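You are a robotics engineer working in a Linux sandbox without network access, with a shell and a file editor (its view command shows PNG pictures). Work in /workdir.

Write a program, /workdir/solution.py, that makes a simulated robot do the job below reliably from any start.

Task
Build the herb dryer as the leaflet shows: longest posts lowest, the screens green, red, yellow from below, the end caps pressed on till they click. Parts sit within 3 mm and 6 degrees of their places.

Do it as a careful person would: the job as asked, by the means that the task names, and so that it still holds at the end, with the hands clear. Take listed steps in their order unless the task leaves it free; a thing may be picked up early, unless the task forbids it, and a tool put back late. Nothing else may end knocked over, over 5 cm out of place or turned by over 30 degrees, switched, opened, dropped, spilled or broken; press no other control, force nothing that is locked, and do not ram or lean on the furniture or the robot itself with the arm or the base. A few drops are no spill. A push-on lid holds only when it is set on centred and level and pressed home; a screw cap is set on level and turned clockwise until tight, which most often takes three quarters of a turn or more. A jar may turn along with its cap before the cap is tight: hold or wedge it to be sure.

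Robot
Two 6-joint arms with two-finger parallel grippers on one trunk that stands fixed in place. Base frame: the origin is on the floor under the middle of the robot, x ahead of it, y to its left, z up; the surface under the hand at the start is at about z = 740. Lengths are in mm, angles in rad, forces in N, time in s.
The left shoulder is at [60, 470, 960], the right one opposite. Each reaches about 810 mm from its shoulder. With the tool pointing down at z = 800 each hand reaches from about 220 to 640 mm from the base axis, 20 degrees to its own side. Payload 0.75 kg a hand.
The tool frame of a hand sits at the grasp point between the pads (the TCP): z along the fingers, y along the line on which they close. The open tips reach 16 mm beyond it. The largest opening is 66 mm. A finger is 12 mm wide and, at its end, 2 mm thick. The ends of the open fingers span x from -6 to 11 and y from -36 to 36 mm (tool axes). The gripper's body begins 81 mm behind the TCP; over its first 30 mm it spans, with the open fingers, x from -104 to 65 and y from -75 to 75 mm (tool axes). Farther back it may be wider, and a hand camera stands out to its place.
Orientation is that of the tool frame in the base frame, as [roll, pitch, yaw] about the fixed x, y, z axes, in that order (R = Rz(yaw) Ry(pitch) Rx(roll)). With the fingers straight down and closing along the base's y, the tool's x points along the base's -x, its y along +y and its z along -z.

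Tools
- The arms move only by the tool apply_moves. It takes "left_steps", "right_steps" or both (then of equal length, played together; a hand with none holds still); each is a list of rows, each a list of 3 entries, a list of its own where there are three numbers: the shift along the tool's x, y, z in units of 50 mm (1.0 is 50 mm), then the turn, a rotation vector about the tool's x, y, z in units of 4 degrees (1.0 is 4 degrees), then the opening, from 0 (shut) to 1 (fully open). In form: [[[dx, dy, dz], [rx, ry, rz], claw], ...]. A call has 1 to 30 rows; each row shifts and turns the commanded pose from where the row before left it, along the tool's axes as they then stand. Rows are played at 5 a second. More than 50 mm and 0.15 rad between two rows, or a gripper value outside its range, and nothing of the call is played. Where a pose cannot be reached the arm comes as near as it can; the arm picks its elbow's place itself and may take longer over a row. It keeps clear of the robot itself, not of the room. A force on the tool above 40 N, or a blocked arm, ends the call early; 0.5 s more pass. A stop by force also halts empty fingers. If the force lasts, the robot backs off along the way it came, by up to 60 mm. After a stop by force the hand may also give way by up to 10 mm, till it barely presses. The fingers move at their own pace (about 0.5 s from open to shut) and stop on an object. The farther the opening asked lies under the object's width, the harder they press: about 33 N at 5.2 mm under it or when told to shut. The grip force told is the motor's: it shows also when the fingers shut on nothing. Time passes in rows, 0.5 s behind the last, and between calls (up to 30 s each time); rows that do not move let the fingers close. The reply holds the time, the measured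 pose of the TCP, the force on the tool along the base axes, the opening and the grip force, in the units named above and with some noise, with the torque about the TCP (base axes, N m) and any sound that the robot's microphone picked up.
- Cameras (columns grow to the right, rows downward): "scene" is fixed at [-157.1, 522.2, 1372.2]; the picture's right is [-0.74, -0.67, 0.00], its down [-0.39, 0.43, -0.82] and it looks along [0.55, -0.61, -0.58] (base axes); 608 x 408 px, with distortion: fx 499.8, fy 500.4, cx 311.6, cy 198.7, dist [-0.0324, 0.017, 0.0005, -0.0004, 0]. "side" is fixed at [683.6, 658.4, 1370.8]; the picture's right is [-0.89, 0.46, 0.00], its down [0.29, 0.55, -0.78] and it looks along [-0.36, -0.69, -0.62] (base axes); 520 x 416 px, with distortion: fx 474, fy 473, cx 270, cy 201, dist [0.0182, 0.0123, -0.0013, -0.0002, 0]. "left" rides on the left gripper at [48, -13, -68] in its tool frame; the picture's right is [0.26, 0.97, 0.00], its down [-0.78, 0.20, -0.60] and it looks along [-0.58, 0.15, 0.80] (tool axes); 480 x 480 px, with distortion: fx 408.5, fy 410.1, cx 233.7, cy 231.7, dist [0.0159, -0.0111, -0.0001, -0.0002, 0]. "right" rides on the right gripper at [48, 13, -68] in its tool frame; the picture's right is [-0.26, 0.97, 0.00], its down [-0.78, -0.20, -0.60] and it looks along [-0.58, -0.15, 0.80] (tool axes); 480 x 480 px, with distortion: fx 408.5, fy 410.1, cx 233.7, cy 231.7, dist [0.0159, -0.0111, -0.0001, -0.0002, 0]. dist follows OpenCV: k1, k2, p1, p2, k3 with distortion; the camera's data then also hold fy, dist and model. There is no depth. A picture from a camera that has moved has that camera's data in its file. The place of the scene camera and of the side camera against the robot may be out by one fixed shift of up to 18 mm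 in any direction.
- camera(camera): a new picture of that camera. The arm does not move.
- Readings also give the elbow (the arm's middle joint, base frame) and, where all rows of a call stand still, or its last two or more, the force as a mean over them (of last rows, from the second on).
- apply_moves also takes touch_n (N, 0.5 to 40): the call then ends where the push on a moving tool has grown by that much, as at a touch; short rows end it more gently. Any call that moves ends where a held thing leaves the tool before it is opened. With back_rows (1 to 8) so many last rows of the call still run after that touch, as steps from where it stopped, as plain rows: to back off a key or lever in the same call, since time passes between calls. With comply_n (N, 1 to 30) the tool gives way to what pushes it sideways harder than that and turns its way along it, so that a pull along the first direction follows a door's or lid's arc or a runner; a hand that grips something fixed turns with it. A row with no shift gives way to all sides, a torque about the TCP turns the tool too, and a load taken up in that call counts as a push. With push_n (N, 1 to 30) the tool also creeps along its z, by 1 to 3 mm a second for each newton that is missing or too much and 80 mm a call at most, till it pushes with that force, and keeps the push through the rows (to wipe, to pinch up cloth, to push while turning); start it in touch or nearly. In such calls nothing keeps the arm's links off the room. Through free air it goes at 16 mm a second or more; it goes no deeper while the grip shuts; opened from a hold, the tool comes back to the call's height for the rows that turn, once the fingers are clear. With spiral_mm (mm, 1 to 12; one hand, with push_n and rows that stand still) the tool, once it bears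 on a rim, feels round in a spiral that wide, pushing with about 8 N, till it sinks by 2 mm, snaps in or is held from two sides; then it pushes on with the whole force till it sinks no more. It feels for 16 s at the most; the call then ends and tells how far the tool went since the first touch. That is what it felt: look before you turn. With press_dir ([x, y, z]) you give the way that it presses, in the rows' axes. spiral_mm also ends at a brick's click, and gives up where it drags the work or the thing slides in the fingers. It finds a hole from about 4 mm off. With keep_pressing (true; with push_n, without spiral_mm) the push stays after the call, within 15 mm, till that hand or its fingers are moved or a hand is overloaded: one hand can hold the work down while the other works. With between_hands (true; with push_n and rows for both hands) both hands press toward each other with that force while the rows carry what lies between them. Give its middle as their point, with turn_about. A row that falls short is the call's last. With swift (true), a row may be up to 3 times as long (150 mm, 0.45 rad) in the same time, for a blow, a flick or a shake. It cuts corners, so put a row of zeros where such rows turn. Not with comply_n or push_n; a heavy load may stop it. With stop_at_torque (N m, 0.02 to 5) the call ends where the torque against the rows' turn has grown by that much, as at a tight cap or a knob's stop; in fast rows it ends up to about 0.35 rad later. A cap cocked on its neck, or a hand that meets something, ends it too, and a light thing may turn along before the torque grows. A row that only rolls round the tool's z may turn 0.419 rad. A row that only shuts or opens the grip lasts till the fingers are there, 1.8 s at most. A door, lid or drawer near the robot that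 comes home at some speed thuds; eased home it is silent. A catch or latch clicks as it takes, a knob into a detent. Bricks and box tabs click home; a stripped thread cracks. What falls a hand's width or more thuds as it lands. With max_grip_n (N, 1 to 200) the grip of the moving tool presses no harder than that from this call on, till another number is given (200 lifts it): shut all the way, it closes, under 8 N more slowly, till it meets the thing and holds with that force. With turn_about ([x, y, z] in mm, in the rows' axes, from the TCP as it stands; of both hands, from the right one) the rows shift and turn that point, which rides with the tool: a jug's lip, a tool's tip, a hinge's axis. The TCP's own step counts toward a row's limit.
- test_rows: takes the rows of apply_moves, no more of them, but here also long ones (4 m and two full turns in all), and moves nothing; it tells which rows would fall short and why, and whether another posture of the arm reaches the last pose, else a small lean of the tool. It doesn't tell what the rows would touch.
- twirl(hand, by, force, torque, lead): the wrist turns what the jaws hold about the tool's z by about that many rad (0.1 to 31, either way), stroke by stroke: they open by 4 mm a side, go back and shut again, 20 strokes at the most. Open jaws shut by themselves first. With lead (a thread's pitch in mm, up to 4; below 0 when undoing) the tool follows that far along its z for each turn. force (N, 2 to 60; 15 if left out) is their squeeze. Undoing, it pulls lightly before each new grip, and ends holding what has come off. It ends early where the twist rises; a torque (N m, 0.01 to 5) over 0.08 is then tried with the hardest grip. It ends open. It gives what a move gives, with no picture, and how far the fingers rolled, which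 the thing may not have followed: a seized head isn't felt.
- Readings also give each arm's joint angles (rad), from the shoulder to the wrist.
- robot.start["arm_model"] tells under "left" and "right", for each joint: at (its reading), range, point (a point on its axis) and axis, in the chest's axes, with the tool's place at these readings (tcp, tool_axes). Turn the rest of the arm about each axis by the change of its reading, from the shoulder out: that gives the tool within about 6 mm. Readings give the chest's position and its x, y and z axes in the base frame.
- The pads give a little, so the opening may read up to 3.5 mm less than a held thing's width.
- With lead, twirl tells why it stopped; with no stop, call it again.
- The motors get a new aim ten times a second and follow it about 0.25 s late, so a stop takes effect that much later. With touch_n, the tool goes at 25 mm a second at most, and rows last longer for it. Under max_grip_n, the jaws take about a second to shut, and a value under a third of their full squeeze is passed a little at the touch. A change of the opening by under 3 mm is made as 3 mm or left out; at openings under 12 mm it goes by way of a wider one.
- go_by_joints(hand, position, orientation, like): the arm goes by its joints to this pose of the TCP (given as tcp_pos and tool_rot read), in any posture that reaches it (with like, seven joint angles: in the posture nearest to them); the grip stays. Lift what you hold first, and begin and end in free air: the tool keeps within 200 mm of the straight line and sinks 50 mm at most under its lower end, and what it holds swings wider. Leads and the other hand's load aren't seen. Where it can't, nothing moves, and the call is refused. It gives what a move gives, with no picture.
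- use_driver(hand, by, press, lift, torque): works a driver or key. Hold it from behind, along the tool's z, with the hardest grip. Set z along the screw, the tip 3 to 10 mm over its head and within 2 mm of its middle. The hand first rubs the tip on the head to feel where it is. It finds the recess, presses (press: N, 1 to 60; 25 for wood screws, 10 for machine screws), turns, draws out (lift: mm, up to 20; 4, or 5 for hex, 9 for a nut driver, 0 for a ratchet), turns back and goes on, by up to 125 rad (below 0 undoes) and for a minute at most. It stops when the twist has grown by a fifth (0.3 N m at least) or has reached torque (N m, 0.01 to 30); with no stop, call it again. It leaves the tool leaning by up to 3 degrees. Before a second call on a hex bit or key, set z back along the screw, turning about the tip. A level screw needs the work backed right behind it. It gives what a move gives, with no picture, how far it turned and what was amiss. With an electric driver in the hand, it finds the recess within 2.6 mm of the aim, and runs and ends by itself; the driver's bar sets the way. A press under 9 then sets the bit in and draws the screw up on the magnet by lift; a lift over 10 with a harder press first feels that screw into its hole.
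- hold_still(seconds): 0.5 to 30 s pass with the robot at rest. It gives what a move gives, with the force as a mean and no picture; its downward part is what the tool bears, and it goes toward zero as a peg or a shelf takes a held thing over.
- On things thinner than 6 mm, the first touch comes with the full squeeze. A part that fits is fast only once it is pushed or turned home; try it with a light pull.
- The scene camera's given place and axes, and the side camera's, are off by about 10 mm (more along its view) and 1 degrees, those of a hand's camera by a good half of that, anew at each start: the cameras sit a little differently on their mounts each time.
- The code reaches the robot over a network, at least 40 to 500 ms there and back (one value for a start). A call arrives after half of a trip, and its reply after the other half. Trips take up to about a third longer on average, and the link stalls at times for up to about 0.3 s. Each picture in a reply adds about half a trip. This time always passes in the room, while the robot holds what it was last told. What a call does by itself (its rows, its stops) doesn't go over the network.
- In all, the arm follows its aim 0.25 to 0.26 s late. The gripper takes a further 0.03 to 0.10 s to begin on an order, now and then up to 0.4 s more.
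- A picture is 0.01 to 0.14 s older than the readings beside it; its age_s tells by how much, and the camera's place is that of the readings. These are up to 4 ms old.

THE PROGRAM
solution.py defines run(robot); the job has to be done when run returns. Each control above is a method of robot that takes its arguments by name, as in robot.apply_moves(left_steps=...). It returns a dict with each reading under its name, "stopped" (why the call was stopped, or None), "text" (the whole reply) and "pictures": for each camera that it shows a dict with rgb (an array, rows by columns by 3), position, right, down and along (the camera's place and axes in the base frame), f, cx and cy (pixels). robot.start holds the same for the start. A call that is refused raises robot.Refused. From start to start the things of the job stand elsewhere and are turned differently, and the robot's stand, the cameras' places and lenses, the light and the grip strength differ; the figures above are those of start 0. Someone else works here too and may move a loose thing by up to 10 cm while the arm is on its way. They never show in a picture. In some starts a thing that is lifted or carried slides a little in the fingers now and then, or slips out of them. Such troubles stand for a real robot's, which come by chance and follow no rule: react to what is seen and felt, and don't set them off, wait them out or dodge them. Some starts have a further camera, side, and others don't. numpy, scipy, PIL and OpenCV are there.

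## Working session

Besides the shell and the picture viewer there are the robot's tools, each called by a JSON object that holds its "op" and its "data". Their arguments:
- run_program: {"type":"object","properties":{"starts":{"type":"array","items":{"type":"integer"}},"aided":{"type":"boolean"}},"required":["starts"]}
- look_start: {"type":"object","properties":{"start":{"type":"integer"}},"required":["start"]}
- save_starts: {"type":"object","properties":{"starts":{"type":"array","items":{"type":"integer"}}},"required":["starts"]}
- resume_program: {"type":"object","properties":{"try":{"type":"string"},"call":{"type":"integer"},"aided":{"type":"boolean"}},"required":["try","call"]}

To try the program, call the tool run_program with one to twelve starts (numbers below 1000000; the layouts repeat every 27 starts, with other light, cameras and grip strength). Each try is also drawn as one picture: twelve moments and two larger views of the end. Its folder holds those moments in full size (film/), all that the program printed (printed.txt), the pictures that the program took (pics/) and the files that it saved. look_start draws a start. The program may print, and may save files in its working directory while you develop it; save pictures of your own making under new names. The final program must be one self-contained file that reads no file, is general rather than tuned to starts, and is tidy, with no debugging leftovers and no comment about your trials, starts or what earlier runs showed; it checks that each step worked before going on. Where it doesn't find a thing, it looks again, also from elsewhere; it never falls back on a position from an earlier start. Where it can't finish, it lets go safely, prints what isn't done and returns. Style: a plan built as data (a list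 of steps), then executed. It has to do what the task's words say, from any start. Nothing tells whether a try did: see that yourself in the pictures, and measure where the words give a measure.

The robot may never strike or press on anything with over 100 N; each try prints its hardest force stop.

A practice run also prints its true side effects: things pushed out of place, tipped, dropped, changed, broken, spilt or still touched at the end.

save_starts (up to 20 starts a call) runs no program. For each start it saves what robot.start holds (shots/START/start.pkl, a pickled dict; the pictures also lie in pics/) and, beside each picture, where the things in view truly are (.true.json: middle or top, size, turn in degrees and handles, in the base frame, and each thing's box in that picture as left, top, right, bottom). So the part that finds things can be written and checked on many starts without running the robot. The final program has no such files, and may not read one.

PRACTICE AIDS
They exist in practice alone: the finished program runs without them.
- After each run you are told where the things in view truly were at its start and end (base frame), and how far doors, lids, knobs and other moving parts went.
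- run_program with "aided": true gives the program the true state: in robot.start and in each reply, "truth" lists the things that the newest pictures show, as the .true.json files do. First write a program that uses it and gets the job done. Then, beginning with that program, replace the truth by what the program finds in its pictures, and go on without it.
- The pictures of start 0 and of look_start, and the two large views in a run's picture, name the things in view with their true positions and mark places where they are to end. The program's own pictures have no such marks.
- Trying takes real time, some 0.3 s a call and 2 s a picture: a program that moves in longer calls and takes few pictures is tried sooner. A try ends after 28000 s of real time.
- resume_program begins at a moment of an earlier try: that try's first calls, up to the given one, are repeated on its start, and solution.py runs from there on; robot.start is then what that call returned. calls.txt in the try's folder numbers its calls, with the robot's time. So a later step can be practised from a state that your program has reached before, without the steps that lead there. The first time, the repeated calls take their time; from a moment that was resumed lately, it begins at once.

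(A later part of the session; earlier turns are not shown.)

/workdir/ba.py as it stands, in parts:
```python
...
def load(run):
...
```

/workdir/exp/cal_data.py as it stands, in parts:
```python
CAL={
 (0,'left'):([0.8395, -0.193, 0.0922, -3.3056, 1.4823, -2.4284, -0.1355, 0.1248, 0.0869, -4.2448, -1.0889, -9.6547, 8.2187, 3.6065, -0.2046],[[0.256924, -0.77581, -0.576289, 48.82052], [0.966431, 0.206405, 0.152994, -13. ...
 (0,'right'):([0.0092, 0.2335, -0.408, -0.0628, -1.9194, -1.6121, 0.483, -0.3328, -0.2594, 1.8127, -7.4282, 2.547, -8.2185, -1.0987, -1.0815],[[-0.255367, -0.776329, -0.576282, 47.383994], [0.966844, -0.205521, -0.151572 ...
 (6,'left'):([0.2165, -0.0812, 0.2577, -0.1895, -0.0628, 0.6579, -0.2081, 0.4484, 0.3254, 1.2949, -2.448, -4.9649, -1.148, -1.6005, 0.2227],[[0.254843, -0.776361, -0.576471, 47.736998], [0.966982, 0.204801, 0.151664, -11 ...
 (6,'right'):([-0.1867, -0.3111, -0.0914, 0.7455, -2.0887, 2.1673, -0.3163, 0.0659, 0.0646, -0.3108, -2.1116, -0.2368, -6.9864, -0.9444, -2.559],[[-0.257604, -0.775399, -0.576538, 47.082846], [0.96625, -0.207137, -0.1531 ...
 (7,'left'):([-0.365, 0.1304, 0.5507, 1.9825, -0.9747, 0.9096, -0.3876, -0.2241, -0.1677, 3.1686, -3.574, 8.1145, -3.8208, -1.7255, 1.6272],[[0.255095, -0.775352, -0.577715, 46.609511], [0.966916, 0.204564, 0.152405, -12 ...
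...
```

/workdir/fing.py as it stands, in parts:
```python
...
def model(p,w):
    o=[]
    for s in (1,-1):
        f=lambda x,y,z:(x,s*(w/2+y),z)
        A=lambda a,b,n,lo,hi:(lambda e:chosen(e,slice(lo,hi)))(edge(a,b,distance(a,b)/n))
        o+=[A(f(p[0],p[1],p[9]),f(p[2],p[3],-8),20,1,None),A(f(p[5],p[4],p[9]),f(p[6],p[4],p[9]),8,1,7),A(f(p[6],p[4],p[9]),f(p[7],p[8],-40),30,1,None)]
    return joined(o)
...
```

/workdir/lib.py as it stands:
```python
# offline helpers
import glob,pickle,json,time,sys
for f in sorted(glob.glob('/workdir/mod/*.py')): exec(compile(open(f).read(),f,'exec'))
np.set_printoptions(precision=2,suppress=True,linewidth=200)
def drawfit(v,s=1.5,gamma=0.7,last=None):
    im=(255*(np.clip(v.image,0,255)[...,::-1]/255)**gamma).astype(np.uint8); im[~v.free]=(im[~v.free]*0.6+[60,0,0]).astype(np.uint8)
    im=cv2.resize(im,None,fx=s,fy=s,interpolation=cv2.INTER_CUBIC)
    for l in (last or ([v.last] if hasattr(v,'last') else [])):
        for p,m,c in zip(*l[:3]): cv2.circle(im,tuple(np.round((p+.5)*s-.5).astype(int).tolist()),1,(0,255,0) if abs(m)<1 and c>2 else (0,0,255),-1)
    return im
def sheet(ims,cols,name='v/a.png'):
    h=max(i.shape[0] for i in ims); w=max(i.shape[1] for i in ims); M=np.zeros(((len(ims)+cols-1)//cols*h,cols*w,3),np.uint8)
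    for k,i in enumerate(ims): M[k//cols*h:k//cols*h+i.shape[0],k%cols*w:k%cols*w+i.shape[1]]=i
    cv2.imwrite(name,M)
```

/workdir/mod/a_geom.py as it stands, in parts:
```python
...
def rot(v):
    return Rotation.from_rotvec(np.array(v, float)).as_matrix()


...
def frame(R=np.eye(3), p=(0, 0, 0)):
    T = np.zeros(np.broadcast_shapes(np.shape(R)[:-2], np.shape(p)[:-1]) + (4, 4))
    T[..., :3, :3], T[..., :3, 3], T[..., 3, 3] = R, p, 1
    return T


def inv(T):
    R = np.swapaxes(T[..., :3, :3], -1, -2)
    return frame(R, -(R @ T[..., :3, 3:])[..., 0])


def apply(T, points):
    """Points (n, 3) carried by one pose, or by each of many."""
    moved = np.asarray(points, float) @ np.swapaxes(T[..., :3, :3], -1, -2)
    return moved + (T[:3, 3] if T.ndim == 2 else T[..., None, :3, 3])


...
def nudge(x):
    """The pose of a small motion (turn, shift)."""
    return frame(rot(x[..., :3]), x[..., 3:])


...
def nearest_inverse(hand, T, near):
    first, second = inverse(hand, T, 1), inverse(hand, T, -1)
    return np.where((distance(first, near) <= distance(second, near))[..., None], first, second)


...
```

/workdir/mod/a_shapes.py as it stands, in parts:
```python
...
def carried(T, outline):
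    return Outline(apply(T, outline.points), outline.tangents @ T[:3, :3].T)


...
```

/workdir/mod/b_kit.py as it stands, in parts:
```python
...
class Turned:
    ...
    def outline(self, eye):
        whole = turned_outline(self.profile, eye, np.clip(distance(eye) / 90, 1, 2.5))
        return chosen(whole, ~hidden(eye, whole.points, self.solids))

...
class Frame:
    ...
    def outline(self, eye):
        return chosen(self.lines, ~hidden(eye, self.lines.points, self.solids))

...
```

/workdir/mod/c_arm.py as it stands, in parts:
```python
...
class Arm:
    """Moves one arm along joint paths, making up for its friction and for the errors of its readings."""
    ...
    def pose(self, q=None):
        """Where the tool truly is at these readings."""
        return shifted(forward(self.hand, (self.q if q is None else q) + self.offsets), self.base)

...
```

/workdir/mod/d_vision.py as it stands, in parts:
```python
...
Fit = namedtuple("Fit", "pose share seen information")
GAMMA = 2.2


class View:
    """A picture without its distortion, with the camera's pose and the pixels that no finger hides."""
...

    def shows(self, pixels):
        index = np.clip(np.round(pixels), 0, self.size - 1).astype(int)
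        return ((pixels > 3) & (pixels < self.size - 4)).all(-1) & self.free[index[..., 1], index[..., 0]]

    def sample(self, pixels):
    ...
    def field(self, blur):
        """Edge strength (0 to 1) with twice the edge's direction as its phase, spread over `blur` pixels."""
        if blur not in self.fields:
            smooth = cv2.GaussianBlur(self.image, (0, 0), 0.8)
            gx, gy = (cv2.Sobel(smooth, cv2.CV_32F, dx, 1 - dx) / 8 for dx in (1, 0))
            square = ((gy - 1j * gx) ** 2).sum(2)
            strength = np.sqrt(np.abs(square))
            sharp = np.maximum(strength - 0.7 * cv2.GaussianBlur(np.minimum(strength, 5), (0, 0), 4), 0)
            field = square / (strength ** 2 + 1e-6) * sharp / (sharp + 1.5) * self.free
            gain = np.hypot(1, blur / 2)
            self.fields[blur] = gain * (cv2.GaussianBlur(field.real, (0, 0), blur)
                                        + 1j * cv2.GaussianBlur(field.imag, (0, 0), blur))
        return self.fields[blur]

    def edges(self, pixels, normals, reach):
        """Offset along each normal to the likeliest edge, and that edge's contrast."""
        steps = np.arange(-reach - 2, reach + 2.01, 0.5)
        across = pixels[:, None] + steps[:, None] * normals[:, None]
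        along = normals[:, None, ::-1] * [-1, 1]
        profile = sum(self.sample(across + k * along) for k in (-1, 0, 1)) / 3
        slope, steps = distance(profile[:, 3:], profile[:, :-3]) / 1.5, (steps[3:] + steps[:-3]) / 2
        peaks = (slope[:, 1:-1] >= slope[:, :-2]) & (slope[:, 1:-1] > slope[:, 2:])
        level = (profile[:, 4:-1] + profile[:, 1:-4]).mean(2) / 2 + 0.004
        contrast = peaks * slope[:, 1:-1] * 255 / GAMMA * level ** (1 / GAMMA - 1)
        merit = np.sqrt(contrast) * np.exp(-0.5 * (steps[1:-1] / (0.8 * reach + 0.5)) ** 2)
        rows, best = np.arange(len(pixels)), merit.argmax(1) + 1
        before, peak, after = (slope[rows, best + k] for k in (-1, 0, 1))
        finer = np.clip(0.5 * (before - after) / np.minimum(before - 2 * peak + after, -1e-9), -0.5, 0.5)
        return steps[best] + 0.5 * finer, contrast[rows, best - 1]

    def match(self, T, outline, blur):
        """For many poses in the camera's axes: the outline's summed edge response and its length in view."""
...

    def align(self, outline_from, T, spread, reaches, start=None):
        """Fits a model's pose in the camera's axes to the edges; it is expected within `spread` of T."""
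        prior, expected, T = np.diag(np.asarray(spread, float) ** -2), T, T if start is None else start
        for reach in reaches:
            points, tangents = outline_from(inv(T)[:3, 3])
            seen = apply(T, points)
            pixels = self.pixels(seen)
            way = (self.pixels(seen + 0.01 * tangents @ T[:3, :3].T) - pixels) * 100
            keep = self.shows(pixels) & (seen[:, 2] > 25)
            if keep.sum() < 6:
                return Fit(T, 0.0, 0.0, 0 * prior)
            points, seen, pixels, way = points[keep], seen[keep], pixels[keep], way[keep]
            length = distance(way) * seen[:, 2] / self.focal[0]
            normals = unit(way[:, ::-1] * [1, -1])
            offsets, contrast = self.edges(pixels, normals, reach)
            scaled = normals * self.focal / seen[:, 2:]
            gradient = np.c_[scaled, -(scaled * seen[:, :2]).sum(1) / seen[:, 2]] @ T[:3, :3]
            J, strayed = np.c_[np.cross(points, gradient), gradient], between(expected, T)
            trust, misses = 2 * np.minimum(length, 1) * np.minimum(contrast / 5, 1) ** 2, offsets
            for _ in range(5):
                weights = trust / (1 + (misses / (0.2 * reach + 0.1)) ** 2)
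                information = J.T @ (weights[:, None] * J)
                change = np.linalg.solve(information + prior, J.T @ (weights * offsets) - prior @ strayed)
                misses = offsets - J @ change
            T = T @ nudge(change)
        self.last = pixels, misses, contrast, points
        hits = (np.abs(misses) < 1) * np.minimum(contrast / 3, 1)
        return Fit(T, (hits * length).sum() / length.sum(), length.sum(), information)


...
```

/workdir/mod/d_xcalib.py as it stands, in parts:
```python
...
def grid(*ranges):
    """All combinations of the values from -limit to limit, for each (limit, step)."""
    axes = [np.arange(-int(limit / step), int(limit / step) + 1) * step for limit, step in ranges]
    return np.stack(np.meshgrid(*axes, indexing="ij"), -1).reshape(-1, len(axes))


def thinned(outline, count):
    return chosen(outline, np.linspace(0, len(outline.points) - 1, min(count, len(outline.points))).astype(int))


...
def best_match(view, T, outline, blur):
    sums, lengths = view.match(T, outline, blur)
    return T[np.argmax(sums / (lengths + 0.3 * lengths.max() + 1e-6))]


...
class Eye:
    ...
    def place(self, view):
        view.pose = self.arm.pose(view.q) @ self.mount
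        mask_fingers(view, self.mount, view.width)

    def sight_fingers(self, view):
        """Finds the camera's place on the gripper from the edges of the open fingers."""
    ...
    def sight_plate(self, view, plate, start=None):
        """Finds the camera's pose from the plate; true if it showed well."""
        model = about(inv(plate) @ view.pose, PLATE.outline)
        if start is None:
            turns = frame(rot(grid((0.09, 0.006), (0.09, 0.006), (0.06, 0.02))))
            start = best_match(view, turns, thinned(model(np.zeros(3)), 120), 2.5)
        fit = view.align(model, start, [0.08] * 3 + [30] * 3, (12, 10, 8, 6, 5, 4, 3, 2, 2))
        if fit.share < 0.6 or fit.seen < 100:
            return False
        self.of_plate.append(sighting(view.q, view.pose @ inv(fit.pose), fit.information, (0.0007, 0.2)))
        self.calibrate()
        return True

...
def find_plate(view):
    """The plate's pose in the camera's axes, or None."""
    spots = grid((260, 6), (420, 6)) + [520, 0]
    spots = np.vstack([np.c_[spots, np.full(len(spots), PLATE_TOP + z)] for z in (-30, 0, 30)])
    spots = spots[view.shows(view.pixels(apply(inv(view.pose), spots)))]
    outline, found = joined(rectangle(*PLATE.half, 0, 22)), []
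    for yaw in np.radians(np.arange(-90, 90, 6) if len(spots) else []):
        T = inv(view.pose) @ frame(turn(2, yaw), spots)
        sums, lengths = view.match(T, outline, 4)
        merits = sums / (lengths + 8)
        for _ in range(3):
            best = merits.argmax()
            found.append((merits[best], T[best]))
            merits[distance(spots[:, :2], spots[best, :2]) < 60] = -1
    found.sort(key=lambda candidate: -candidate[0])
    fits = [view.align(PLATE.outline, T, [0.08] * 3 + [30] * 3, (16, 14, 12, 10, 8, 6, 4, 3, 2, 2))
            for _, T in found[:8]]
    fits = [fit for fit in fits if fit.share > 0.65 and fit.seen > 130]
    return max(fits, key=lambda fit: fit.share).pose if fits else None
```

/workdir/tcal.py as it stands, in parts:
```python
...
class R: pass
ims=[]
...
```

View /workdir/v/a.png

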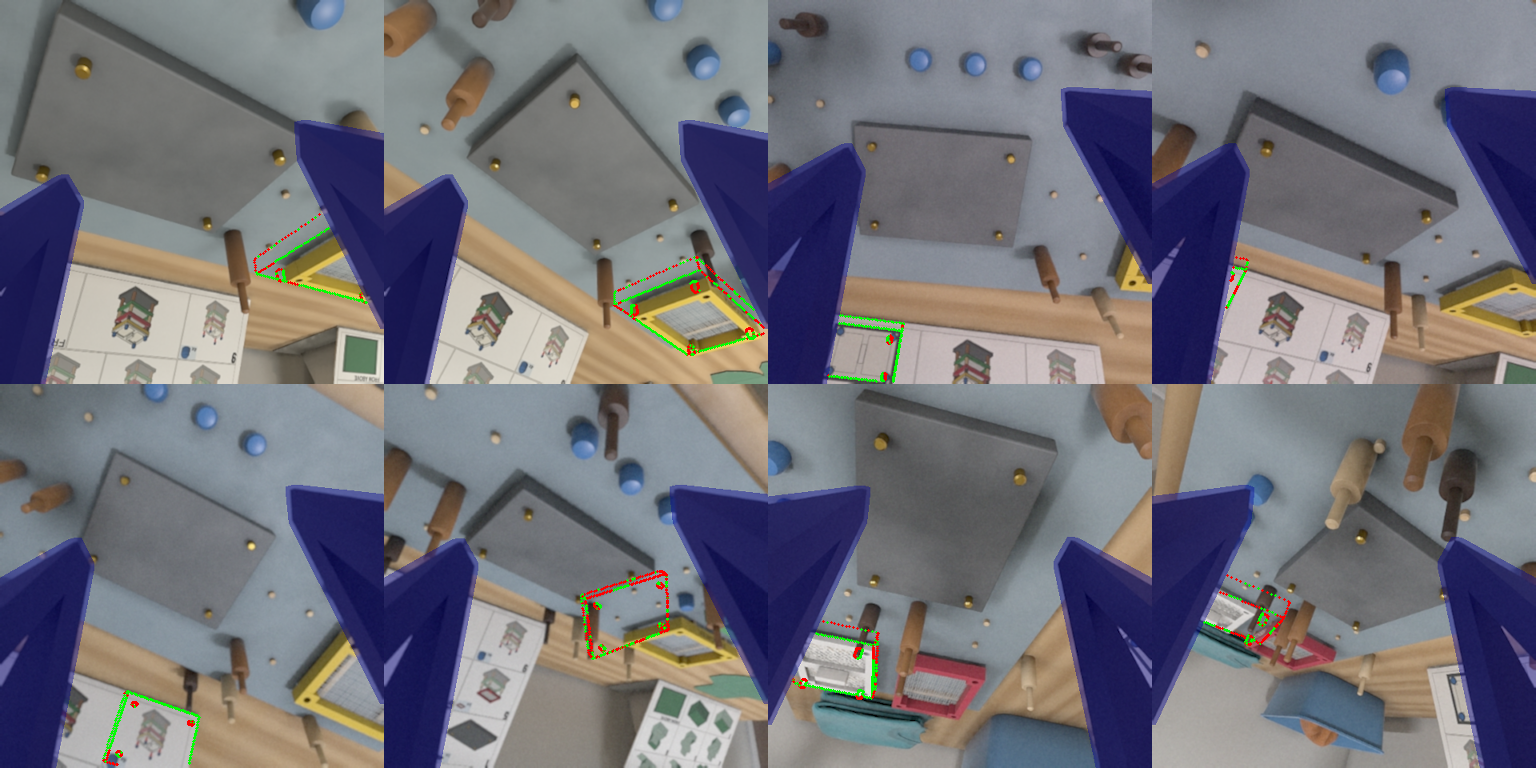

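```bash
cd /workdir; python - <<'E'
s=open('mod/d_xcalib.py').read()
s=s.replace('''    spots = spots[view.shows(view.pixels(apply(inv(view.pose), spots)))]
    outline,''','''    brightness = view.image.mean(2)
    plain = cv2.blur(np.abs(view.field(0.5)), (9, 9)) < 0.15
    grey = plain & (np.ptp(view.image, axis=2) < 0.25 * brightness) & (brightness < 1.2 * np.median(brightness[view.free]))
    middle = np.c_[grid((36, 18), (36, 18)), np.zeros(25)]
    pixels = view.pixels(apply(inv(view.pose), spots[:, None] + middle))
    shown = view.shows(pixels)
    spots = spots[(shown.sum(1) > 18) & ((shown & view.at(grey, pixels)).sum(1) > 0.8 * shown.sum(1))]
    outline,''')
open('mod/d_xcalib.py','w').write(s)
s=open('mod/d_vision.py').read()
s=s.replace('''    def shows(self, pixels):
        index = np.clip(np.round(pixels), 0, self.size - 1).astype(int)
        return ((pixels > 3) & (pixels < self.size - 4)).all(-1) & self.free[index[..., 1], index[..., 0]]
''','''    def at(self, layer, pixels):
        index = np.clip(np.round(pixels), 0, self.size - 1).astype(int)
        return layer[index[..., 1], index[..., 0]]

    def shows(self, pixels):
        return ((pixels > 3) & (pixels < self.size - 4)).all(-1) & self.at(self.free, pixels)
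''')
open('mod/d_vision.py','w').write(s)
E
OMP_NUM_THREADS=1 python tcal.py
```

```text
0 left ['find 0.2s', False, True, True, True, True, True, True] 3 0.8s [ 52.78 -18.28 -74.76] rms 0.93 [-0.31  2.3   0.65] [-0.06  1.31  0.64] [-0.03  2.03  0.78]
0 right ['find 0.4s', False, True, True, True, True, True, True] 3 1.1s [ 51.48  15.3  -61.29] rms 1.01 [-0.07 -2.47  0.77] [-0.31 -1.27  0.89] [-0.41 -2.01  0.74]
6 left ['find 0.4s', True, True, True, True, True, True, True] 3 1.2s [ 52.88 -12.84 -70.43] rms 0.81 [-0.04 -1.4   0.31] [-0.02 -0.88  0.35] [-0.34 -1.12  0.1 ]
6 right ['find 0.4s', True, True, True, True, True, True, True] 3 1.2s [ 49.41  12.04 -66.86] rms 1.14 [-0.67 -1.19 -0.61] [-0.51 -0.99 -0.37] [-0.45 -1.19 -0.5 ]
7 left ['find 0.4s', True, True, True, True, True, True, True] 3 1.2s [ 46.45  -9.84 -59.54] rms 1.26 [ 0.3  -0.52 -0.06] [ 0.07 -0.73  0.3 ] [-0.44 -0.26 -0.23]
7 right ['find 0.1s', False, True, True, True, True, True, True] 3 0.8s [ 49.34  12.37 -72.36] rms 1.09 [ 0.13 -0.54  0.76] [-0.05 -0.6   0.31] [-0.31 -0.93  0.66]
23 left ['find 0.1s', False, True, True, True, True, True, True] 3 0.8s [ 48.89  -9.34 -69.6 ] rms 0.87 [-0.45  1.05  0.49] [-0.11  0.32  0.58] [nan nan nan]
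23 right ['find 0.1s', False, True, True, True, True, True, True] 3 0.8s [ 52.5   14.37 -71.72] rms 2.59 [-0.08 -3.36  0.07] [ 0.11 -1.93  0.49] [ 0.06 -2.5   0.52]
```

```bash
cd /workdir; cat > tcal2.py <<'E'
exec(open('tcal.py').read().split('ims=[]')[0]); ims=[]
for st,h in ((0,'right'),(7,'right'),(23,'right'),(0,'left')):
    L=pickle.load(open(f'runs/004_start{st}/log.pkl','rb')); r=R(); r.start=pickle.load(open(f'shots/{st}/start.pkl','rb'))
    a=Arm(r,h); e=Eye(a); i=[i for i,l in enumerate(L) if l['kind']=='pic' and l['h']==h][0]
    v=View(L[i]['pic']); v.q=nearest_inverse(h,v.told@inv(np.array(CAL[st,h][1])),L[i]['cmd']); v.width=66; e.place(v); e.sight_fingers(v)
    br=v.image.mean(2); plain=cv2.blur(np.abs(v.field(.5)),(9,9))<.15
    ims.append((np.dstack([plain,np.ptp(v.image,axis=2)<.25*br,br<1.2*np.median(br[v.free])])*255).astype(np.uint8)[::2,::2]); ims.append(cv2.resize(np.dstack([np.clip(np.abs(v.field(.5))*255,0,255).astype(np.uint8)]*3),(240,240),interpolation=cv2.INTER_AREA))
    al=v.align
    def spy(*a,**k):
        f=al(*a,**k); print('  ',(v.pose@f.pose)[:3,3],'%.2f %.0f'%(f.share,f.seen),end=''); return f
    v.align=spy; find_plate(v); print()
sheet(ims,4)
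E
OMP_NUM_THREADS=1 python tcal2.py
```

```text
   [454.77 -51.42 767.2 ] 0.53 307   [452.18 -59.47 775.76] 0.38 299   [473.97 -24.74 799.76] 0.46 277   [472.71 -73.49 800.51] 0.52 261   [473.2  -56.89 800.21] 0.50 267   [391.37 -77.88 799.49] 0.44 188   [458.44 -57.22 770.72] 0.57 310   [453.39 -54.71 775.83] 0.40 306
```

View /workdir/v/a.png

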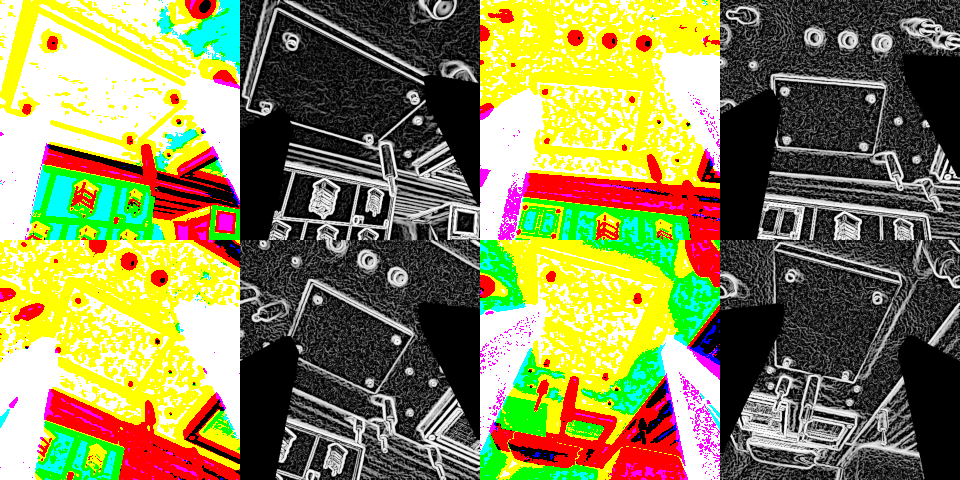

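```bash
cd /workdir; python - <<'E'
s=open('mod/d_vision.py').read()
a=s.index('        if blur not in self.fields:'); b=s.index('    def edges(')
s=s[:a]+'''        if not self.fields:
            smooth = cv2.GaussianBlur(self.image, (0, 0), 0.8)
            gx, gy = (cv2.Sobel(smooth, cv2.CV_32F, dx, 1 - dx) / 8 for dx in (1, 0))
            square = ((gy - 1j * gx) ** 2).sum(2)
            strength = np.sqrt(np.abs(square))
            grain = np.percentile(strength[self.free], 30)
            around = cv2.GaussianBlur(np.minimum(strength, 4 + grain), (0, 0), 4)
            sharp = np.maximum(strength - 0.6 * around - grain, 0)
            self.fields[0] = (square / (strength ** 2 + 1e-6) * sharp / (sharp + 1.5) * self.free).astype(np.complex64)
        if blur not in self.fields:
            pairs = self.fields[0][..., None].view(np.float32)
            self.fields[blur] = cv2.GaussianBlur(pairs, (0, 0), blur).view(np.complex64)[..., 0] * np.hypot(1, blur / 2, dtype=np.float32)
        return self.fields[blur]

'''+s[b:]
s=s.replace('''    def align(''','''    def climb(self, outline, T, spread, blurs):
        """Searches round T, in ever tighter clouds of poses, for the pose that matches the edges best."""
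        middle, shape, enough = np.zeros(6), np.eye(6), None
        for blur in blurs:
            tries = middle + SCATTER @ shape.T
            sums, lengths = self.match(T @ nudge(tries * spread), outline, blur)
            enough = enough or 0.3 * lengths.max() + 1e-6
            elite = tries[np.argsort(0.002 * (tries ** 2).sum(1) - sums / (lengths + enough))[:25]]
            middle = elite[0]
            shape = np.linalg.cholesky(0.7 * np.cov(elite.T) + 0.05 * shape @ shape.T)
        return T @ nudge(middle * spread)

    def align(''')
s=s.replace('GAMMA = 2.2\n','GAMMA = 2.2\nSCATTER = np.vstack([np.zeros(6), np.random.default_rng(0).normal(size=(1000, 6))])\n')
open('mod/d_vision.py','w').write(s)
s=open('mod/d_xcalib.py').read()
s=s.replace('view.field(0.5)','view.field(0)').replace('(9, 9)) < 0.15','(9, 9)) < 0.12')
s=s.replace('''    fits = [view.align(PLATE.outline, T, [0.08] * 3 + [30] * 3, (16, 14, 12, 10, 8, 6, 4, 3, 2, 2))
            for _, T in found[:8]]
''','''    near = [view.climb(thinned(PLATE.outline(inv(T)[:3, 3]), 120), T, [0.05, 0.05, 0.04, 8, 8, 12], (4, 4, 2.5, 2.5, 1.5, 1.5))
            for _, T in found[:5]]
    fits = [view.align(PLATE.outline, T, [0.08] * 3 + [30] * 3, (5, 4, 3, 2, 2)) for T in near]
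''')
s=s.replace('''            turns = frame(rot(grid((0.09, 0.006), (0.09, 0.006), (0.06, 0.02))))
            start = best_match(view, turns, thinned(model(np.zeros(3)), 120), 2.5)
        fit = view.align(model, start, [0.08] * 3 + [30] * 3, (12, 10, 8, 6, 5, 4, 3, 2, 2))
''','''            outline = thinned(model(np.zeros(3)), 120)
            start = best_match(view, frame(rot(grid((0.09, 0.006), (0.09, 0.006), (0.06, 0.02)))), outline, 2.5)
            middle = frame(p=(inv(view.pose) @ plate)[:3, 3])
            start = view.climb(carried(inv(middle), outline), start @ middle, [0.02, 0.02, 0.015, 2, 2, 6],
                               (2.5, 2.5, 1.5, 1.5)) @ inv(middle)
        fit = view.align(model, start, [0.08] * 3 + [30] * 3, (5, 4, 3, 2, 2))
''')
open('mod/d_xcalib.py','w').write(s)
E
OMP_NUM_THREADS=1 python tcal2.py;OMP_NUM_THREADS=1 python tcal.py
```

```text
   [461.64 -51.66 766.21] 0.89 314   [461.63 -51.67 766.22] 0.89 314   [473.65 -73.67 797.78] 0.55 263   [473.27 -80.04 798.1 ] 0.53 250   [380.16 -69.54 815.32] 0.69 141
   [466.21 -94.02 775.98] 0.88 320   [466.21 -94.02 775.97] 0.87 320   [332.78 -86.86 767.49] 0.62 207   [ 483.46 -117.08  795.63] 0.63 300   [334.76 -89.58 763.25] 0.58 213
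   [ 508.22 -148.84  771.08] 0.85 315   [ 508.22 -148.84  771.09] 0.86 315   [ 527.68 -172.06  785.82] 0.61 263   [ 370.24 -112.97  815.4 ] 0.68 103   [380.33 -96.13 753.02] 0.63 176
   [462.45 -42.3  765.38] 0.89 307   [462.45 -42.3  765.38] 0.89 307   [432.08   1.61 811.36] 0.66 203   [460.26 -41.73 765.69] 0.57 303   [462.56 -27.47 737.32] 0.61 296
0 left ['find 0.3s', True, True, True, True, True, True, True] 3 1.0s [ 52.78 -18.26 -74.78] rms 0.92 [-0.29  2.41  0.75] [-0.04  1.36  0.76] [0.03 2.1  0.88]
0 right ['find 0.3s', True, True, True, True, True, True, True] 3 1.0s [ 51.48  15.32 -61.29] rms 1.06 [-0.03 -1.66  0.86] [-0.21 -0.93  0.78] [-0.42 -1.61  0.68]
6 left ['find 0.3s', True, True, True, True, True, True, True] 3 0.9s [ 52.88 -12.84 -70.43] rms 0.81 [-0.04 -1.39  0.3 ] [-0.02 -0.88  0.35] [-0.34 -1.12  0.1 ]
6 right ['find 0.2s', True, True, True, True, True, True, True] 3 0.9s [ 49.41  12.04 -66.86] rms 1.14 [-0.66 -1.18 -0.61] [-0.51 -0.99 -0.37] [-0.45 -1.19 -0.51]
7 left ['find 0.3s', True, True, True, True, True, True, True] 3 1.0s [ 46.45  -9.84 -59.54] rms 1.26 [ 0.3  -0.51 -0.06] [ 0.07 -0.73  0.3 ] [-0.44 -0.25 -0.24]
7 right ['find 0.3s', True, True, True, True, True, True, True] 3 1.0s [ 49.35  12.35 -72.35] rms 1.05 [ 0.21 -0.42  0.78] [-0.01 -0.59  0.22] [-0.31 -0.95  0.6 ]
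23 left ['find 0.3s', True, True, True, True, True, True, True] 3 0.9s [ 48.89  -9.4  -69.59] rms 0.87 [-0.58  0.89  0.59] [-0.24  0.25  0.67] [nan nan nan]
23 right ['find 0.3s', True, True, True, True, True, True, True] 3 0.9s [ 52.44  14.34 -71.77] rms 1.19 [ 0.7  -0.55  0.96] [ 0.46 -0.6   0.19] [-0.25 -1.16  0.7 ]
```

```bash
cd /workdir; wc -l mod/* exp/* *.py
```

```text
   135 mod/a_geom.py
   103 mod/a_shapes.py
   149 mod/b_kit.py
   118 mod/c_arm.py
   161 mod/d_vision.py
   127 mod/d_xcalib.py
    75 mod/e_plan.py
    34 exp/base.py
    10 exp/cal_data.py
    27 exp/common.py
    46 exp/e2.py
    18 exp/e3.py
    10 exp/e4.py
    48 exp/e5.py
    85 ba.py
    22 ba2.py
    10 ba3.py
    28 cal.py
    37 fing.py
    23 fit1.py
    17 fit2.py
    19 fr1.py
    12 fr2.py
    53 geo.py
    69 geo2.py
    24 inh.py
    18 jl.py
     6 lay.py
    14 lib.py
    12 mont.py
   559 solution.py
    22 t1.py
    14 t2.py
    13 t3.py
    14 t4.py
    12 t5.py
    15 t6.py
     8 t7.py
    22 tcal.py
    12 tcal2.py
     6 up.py
  2207 total
```

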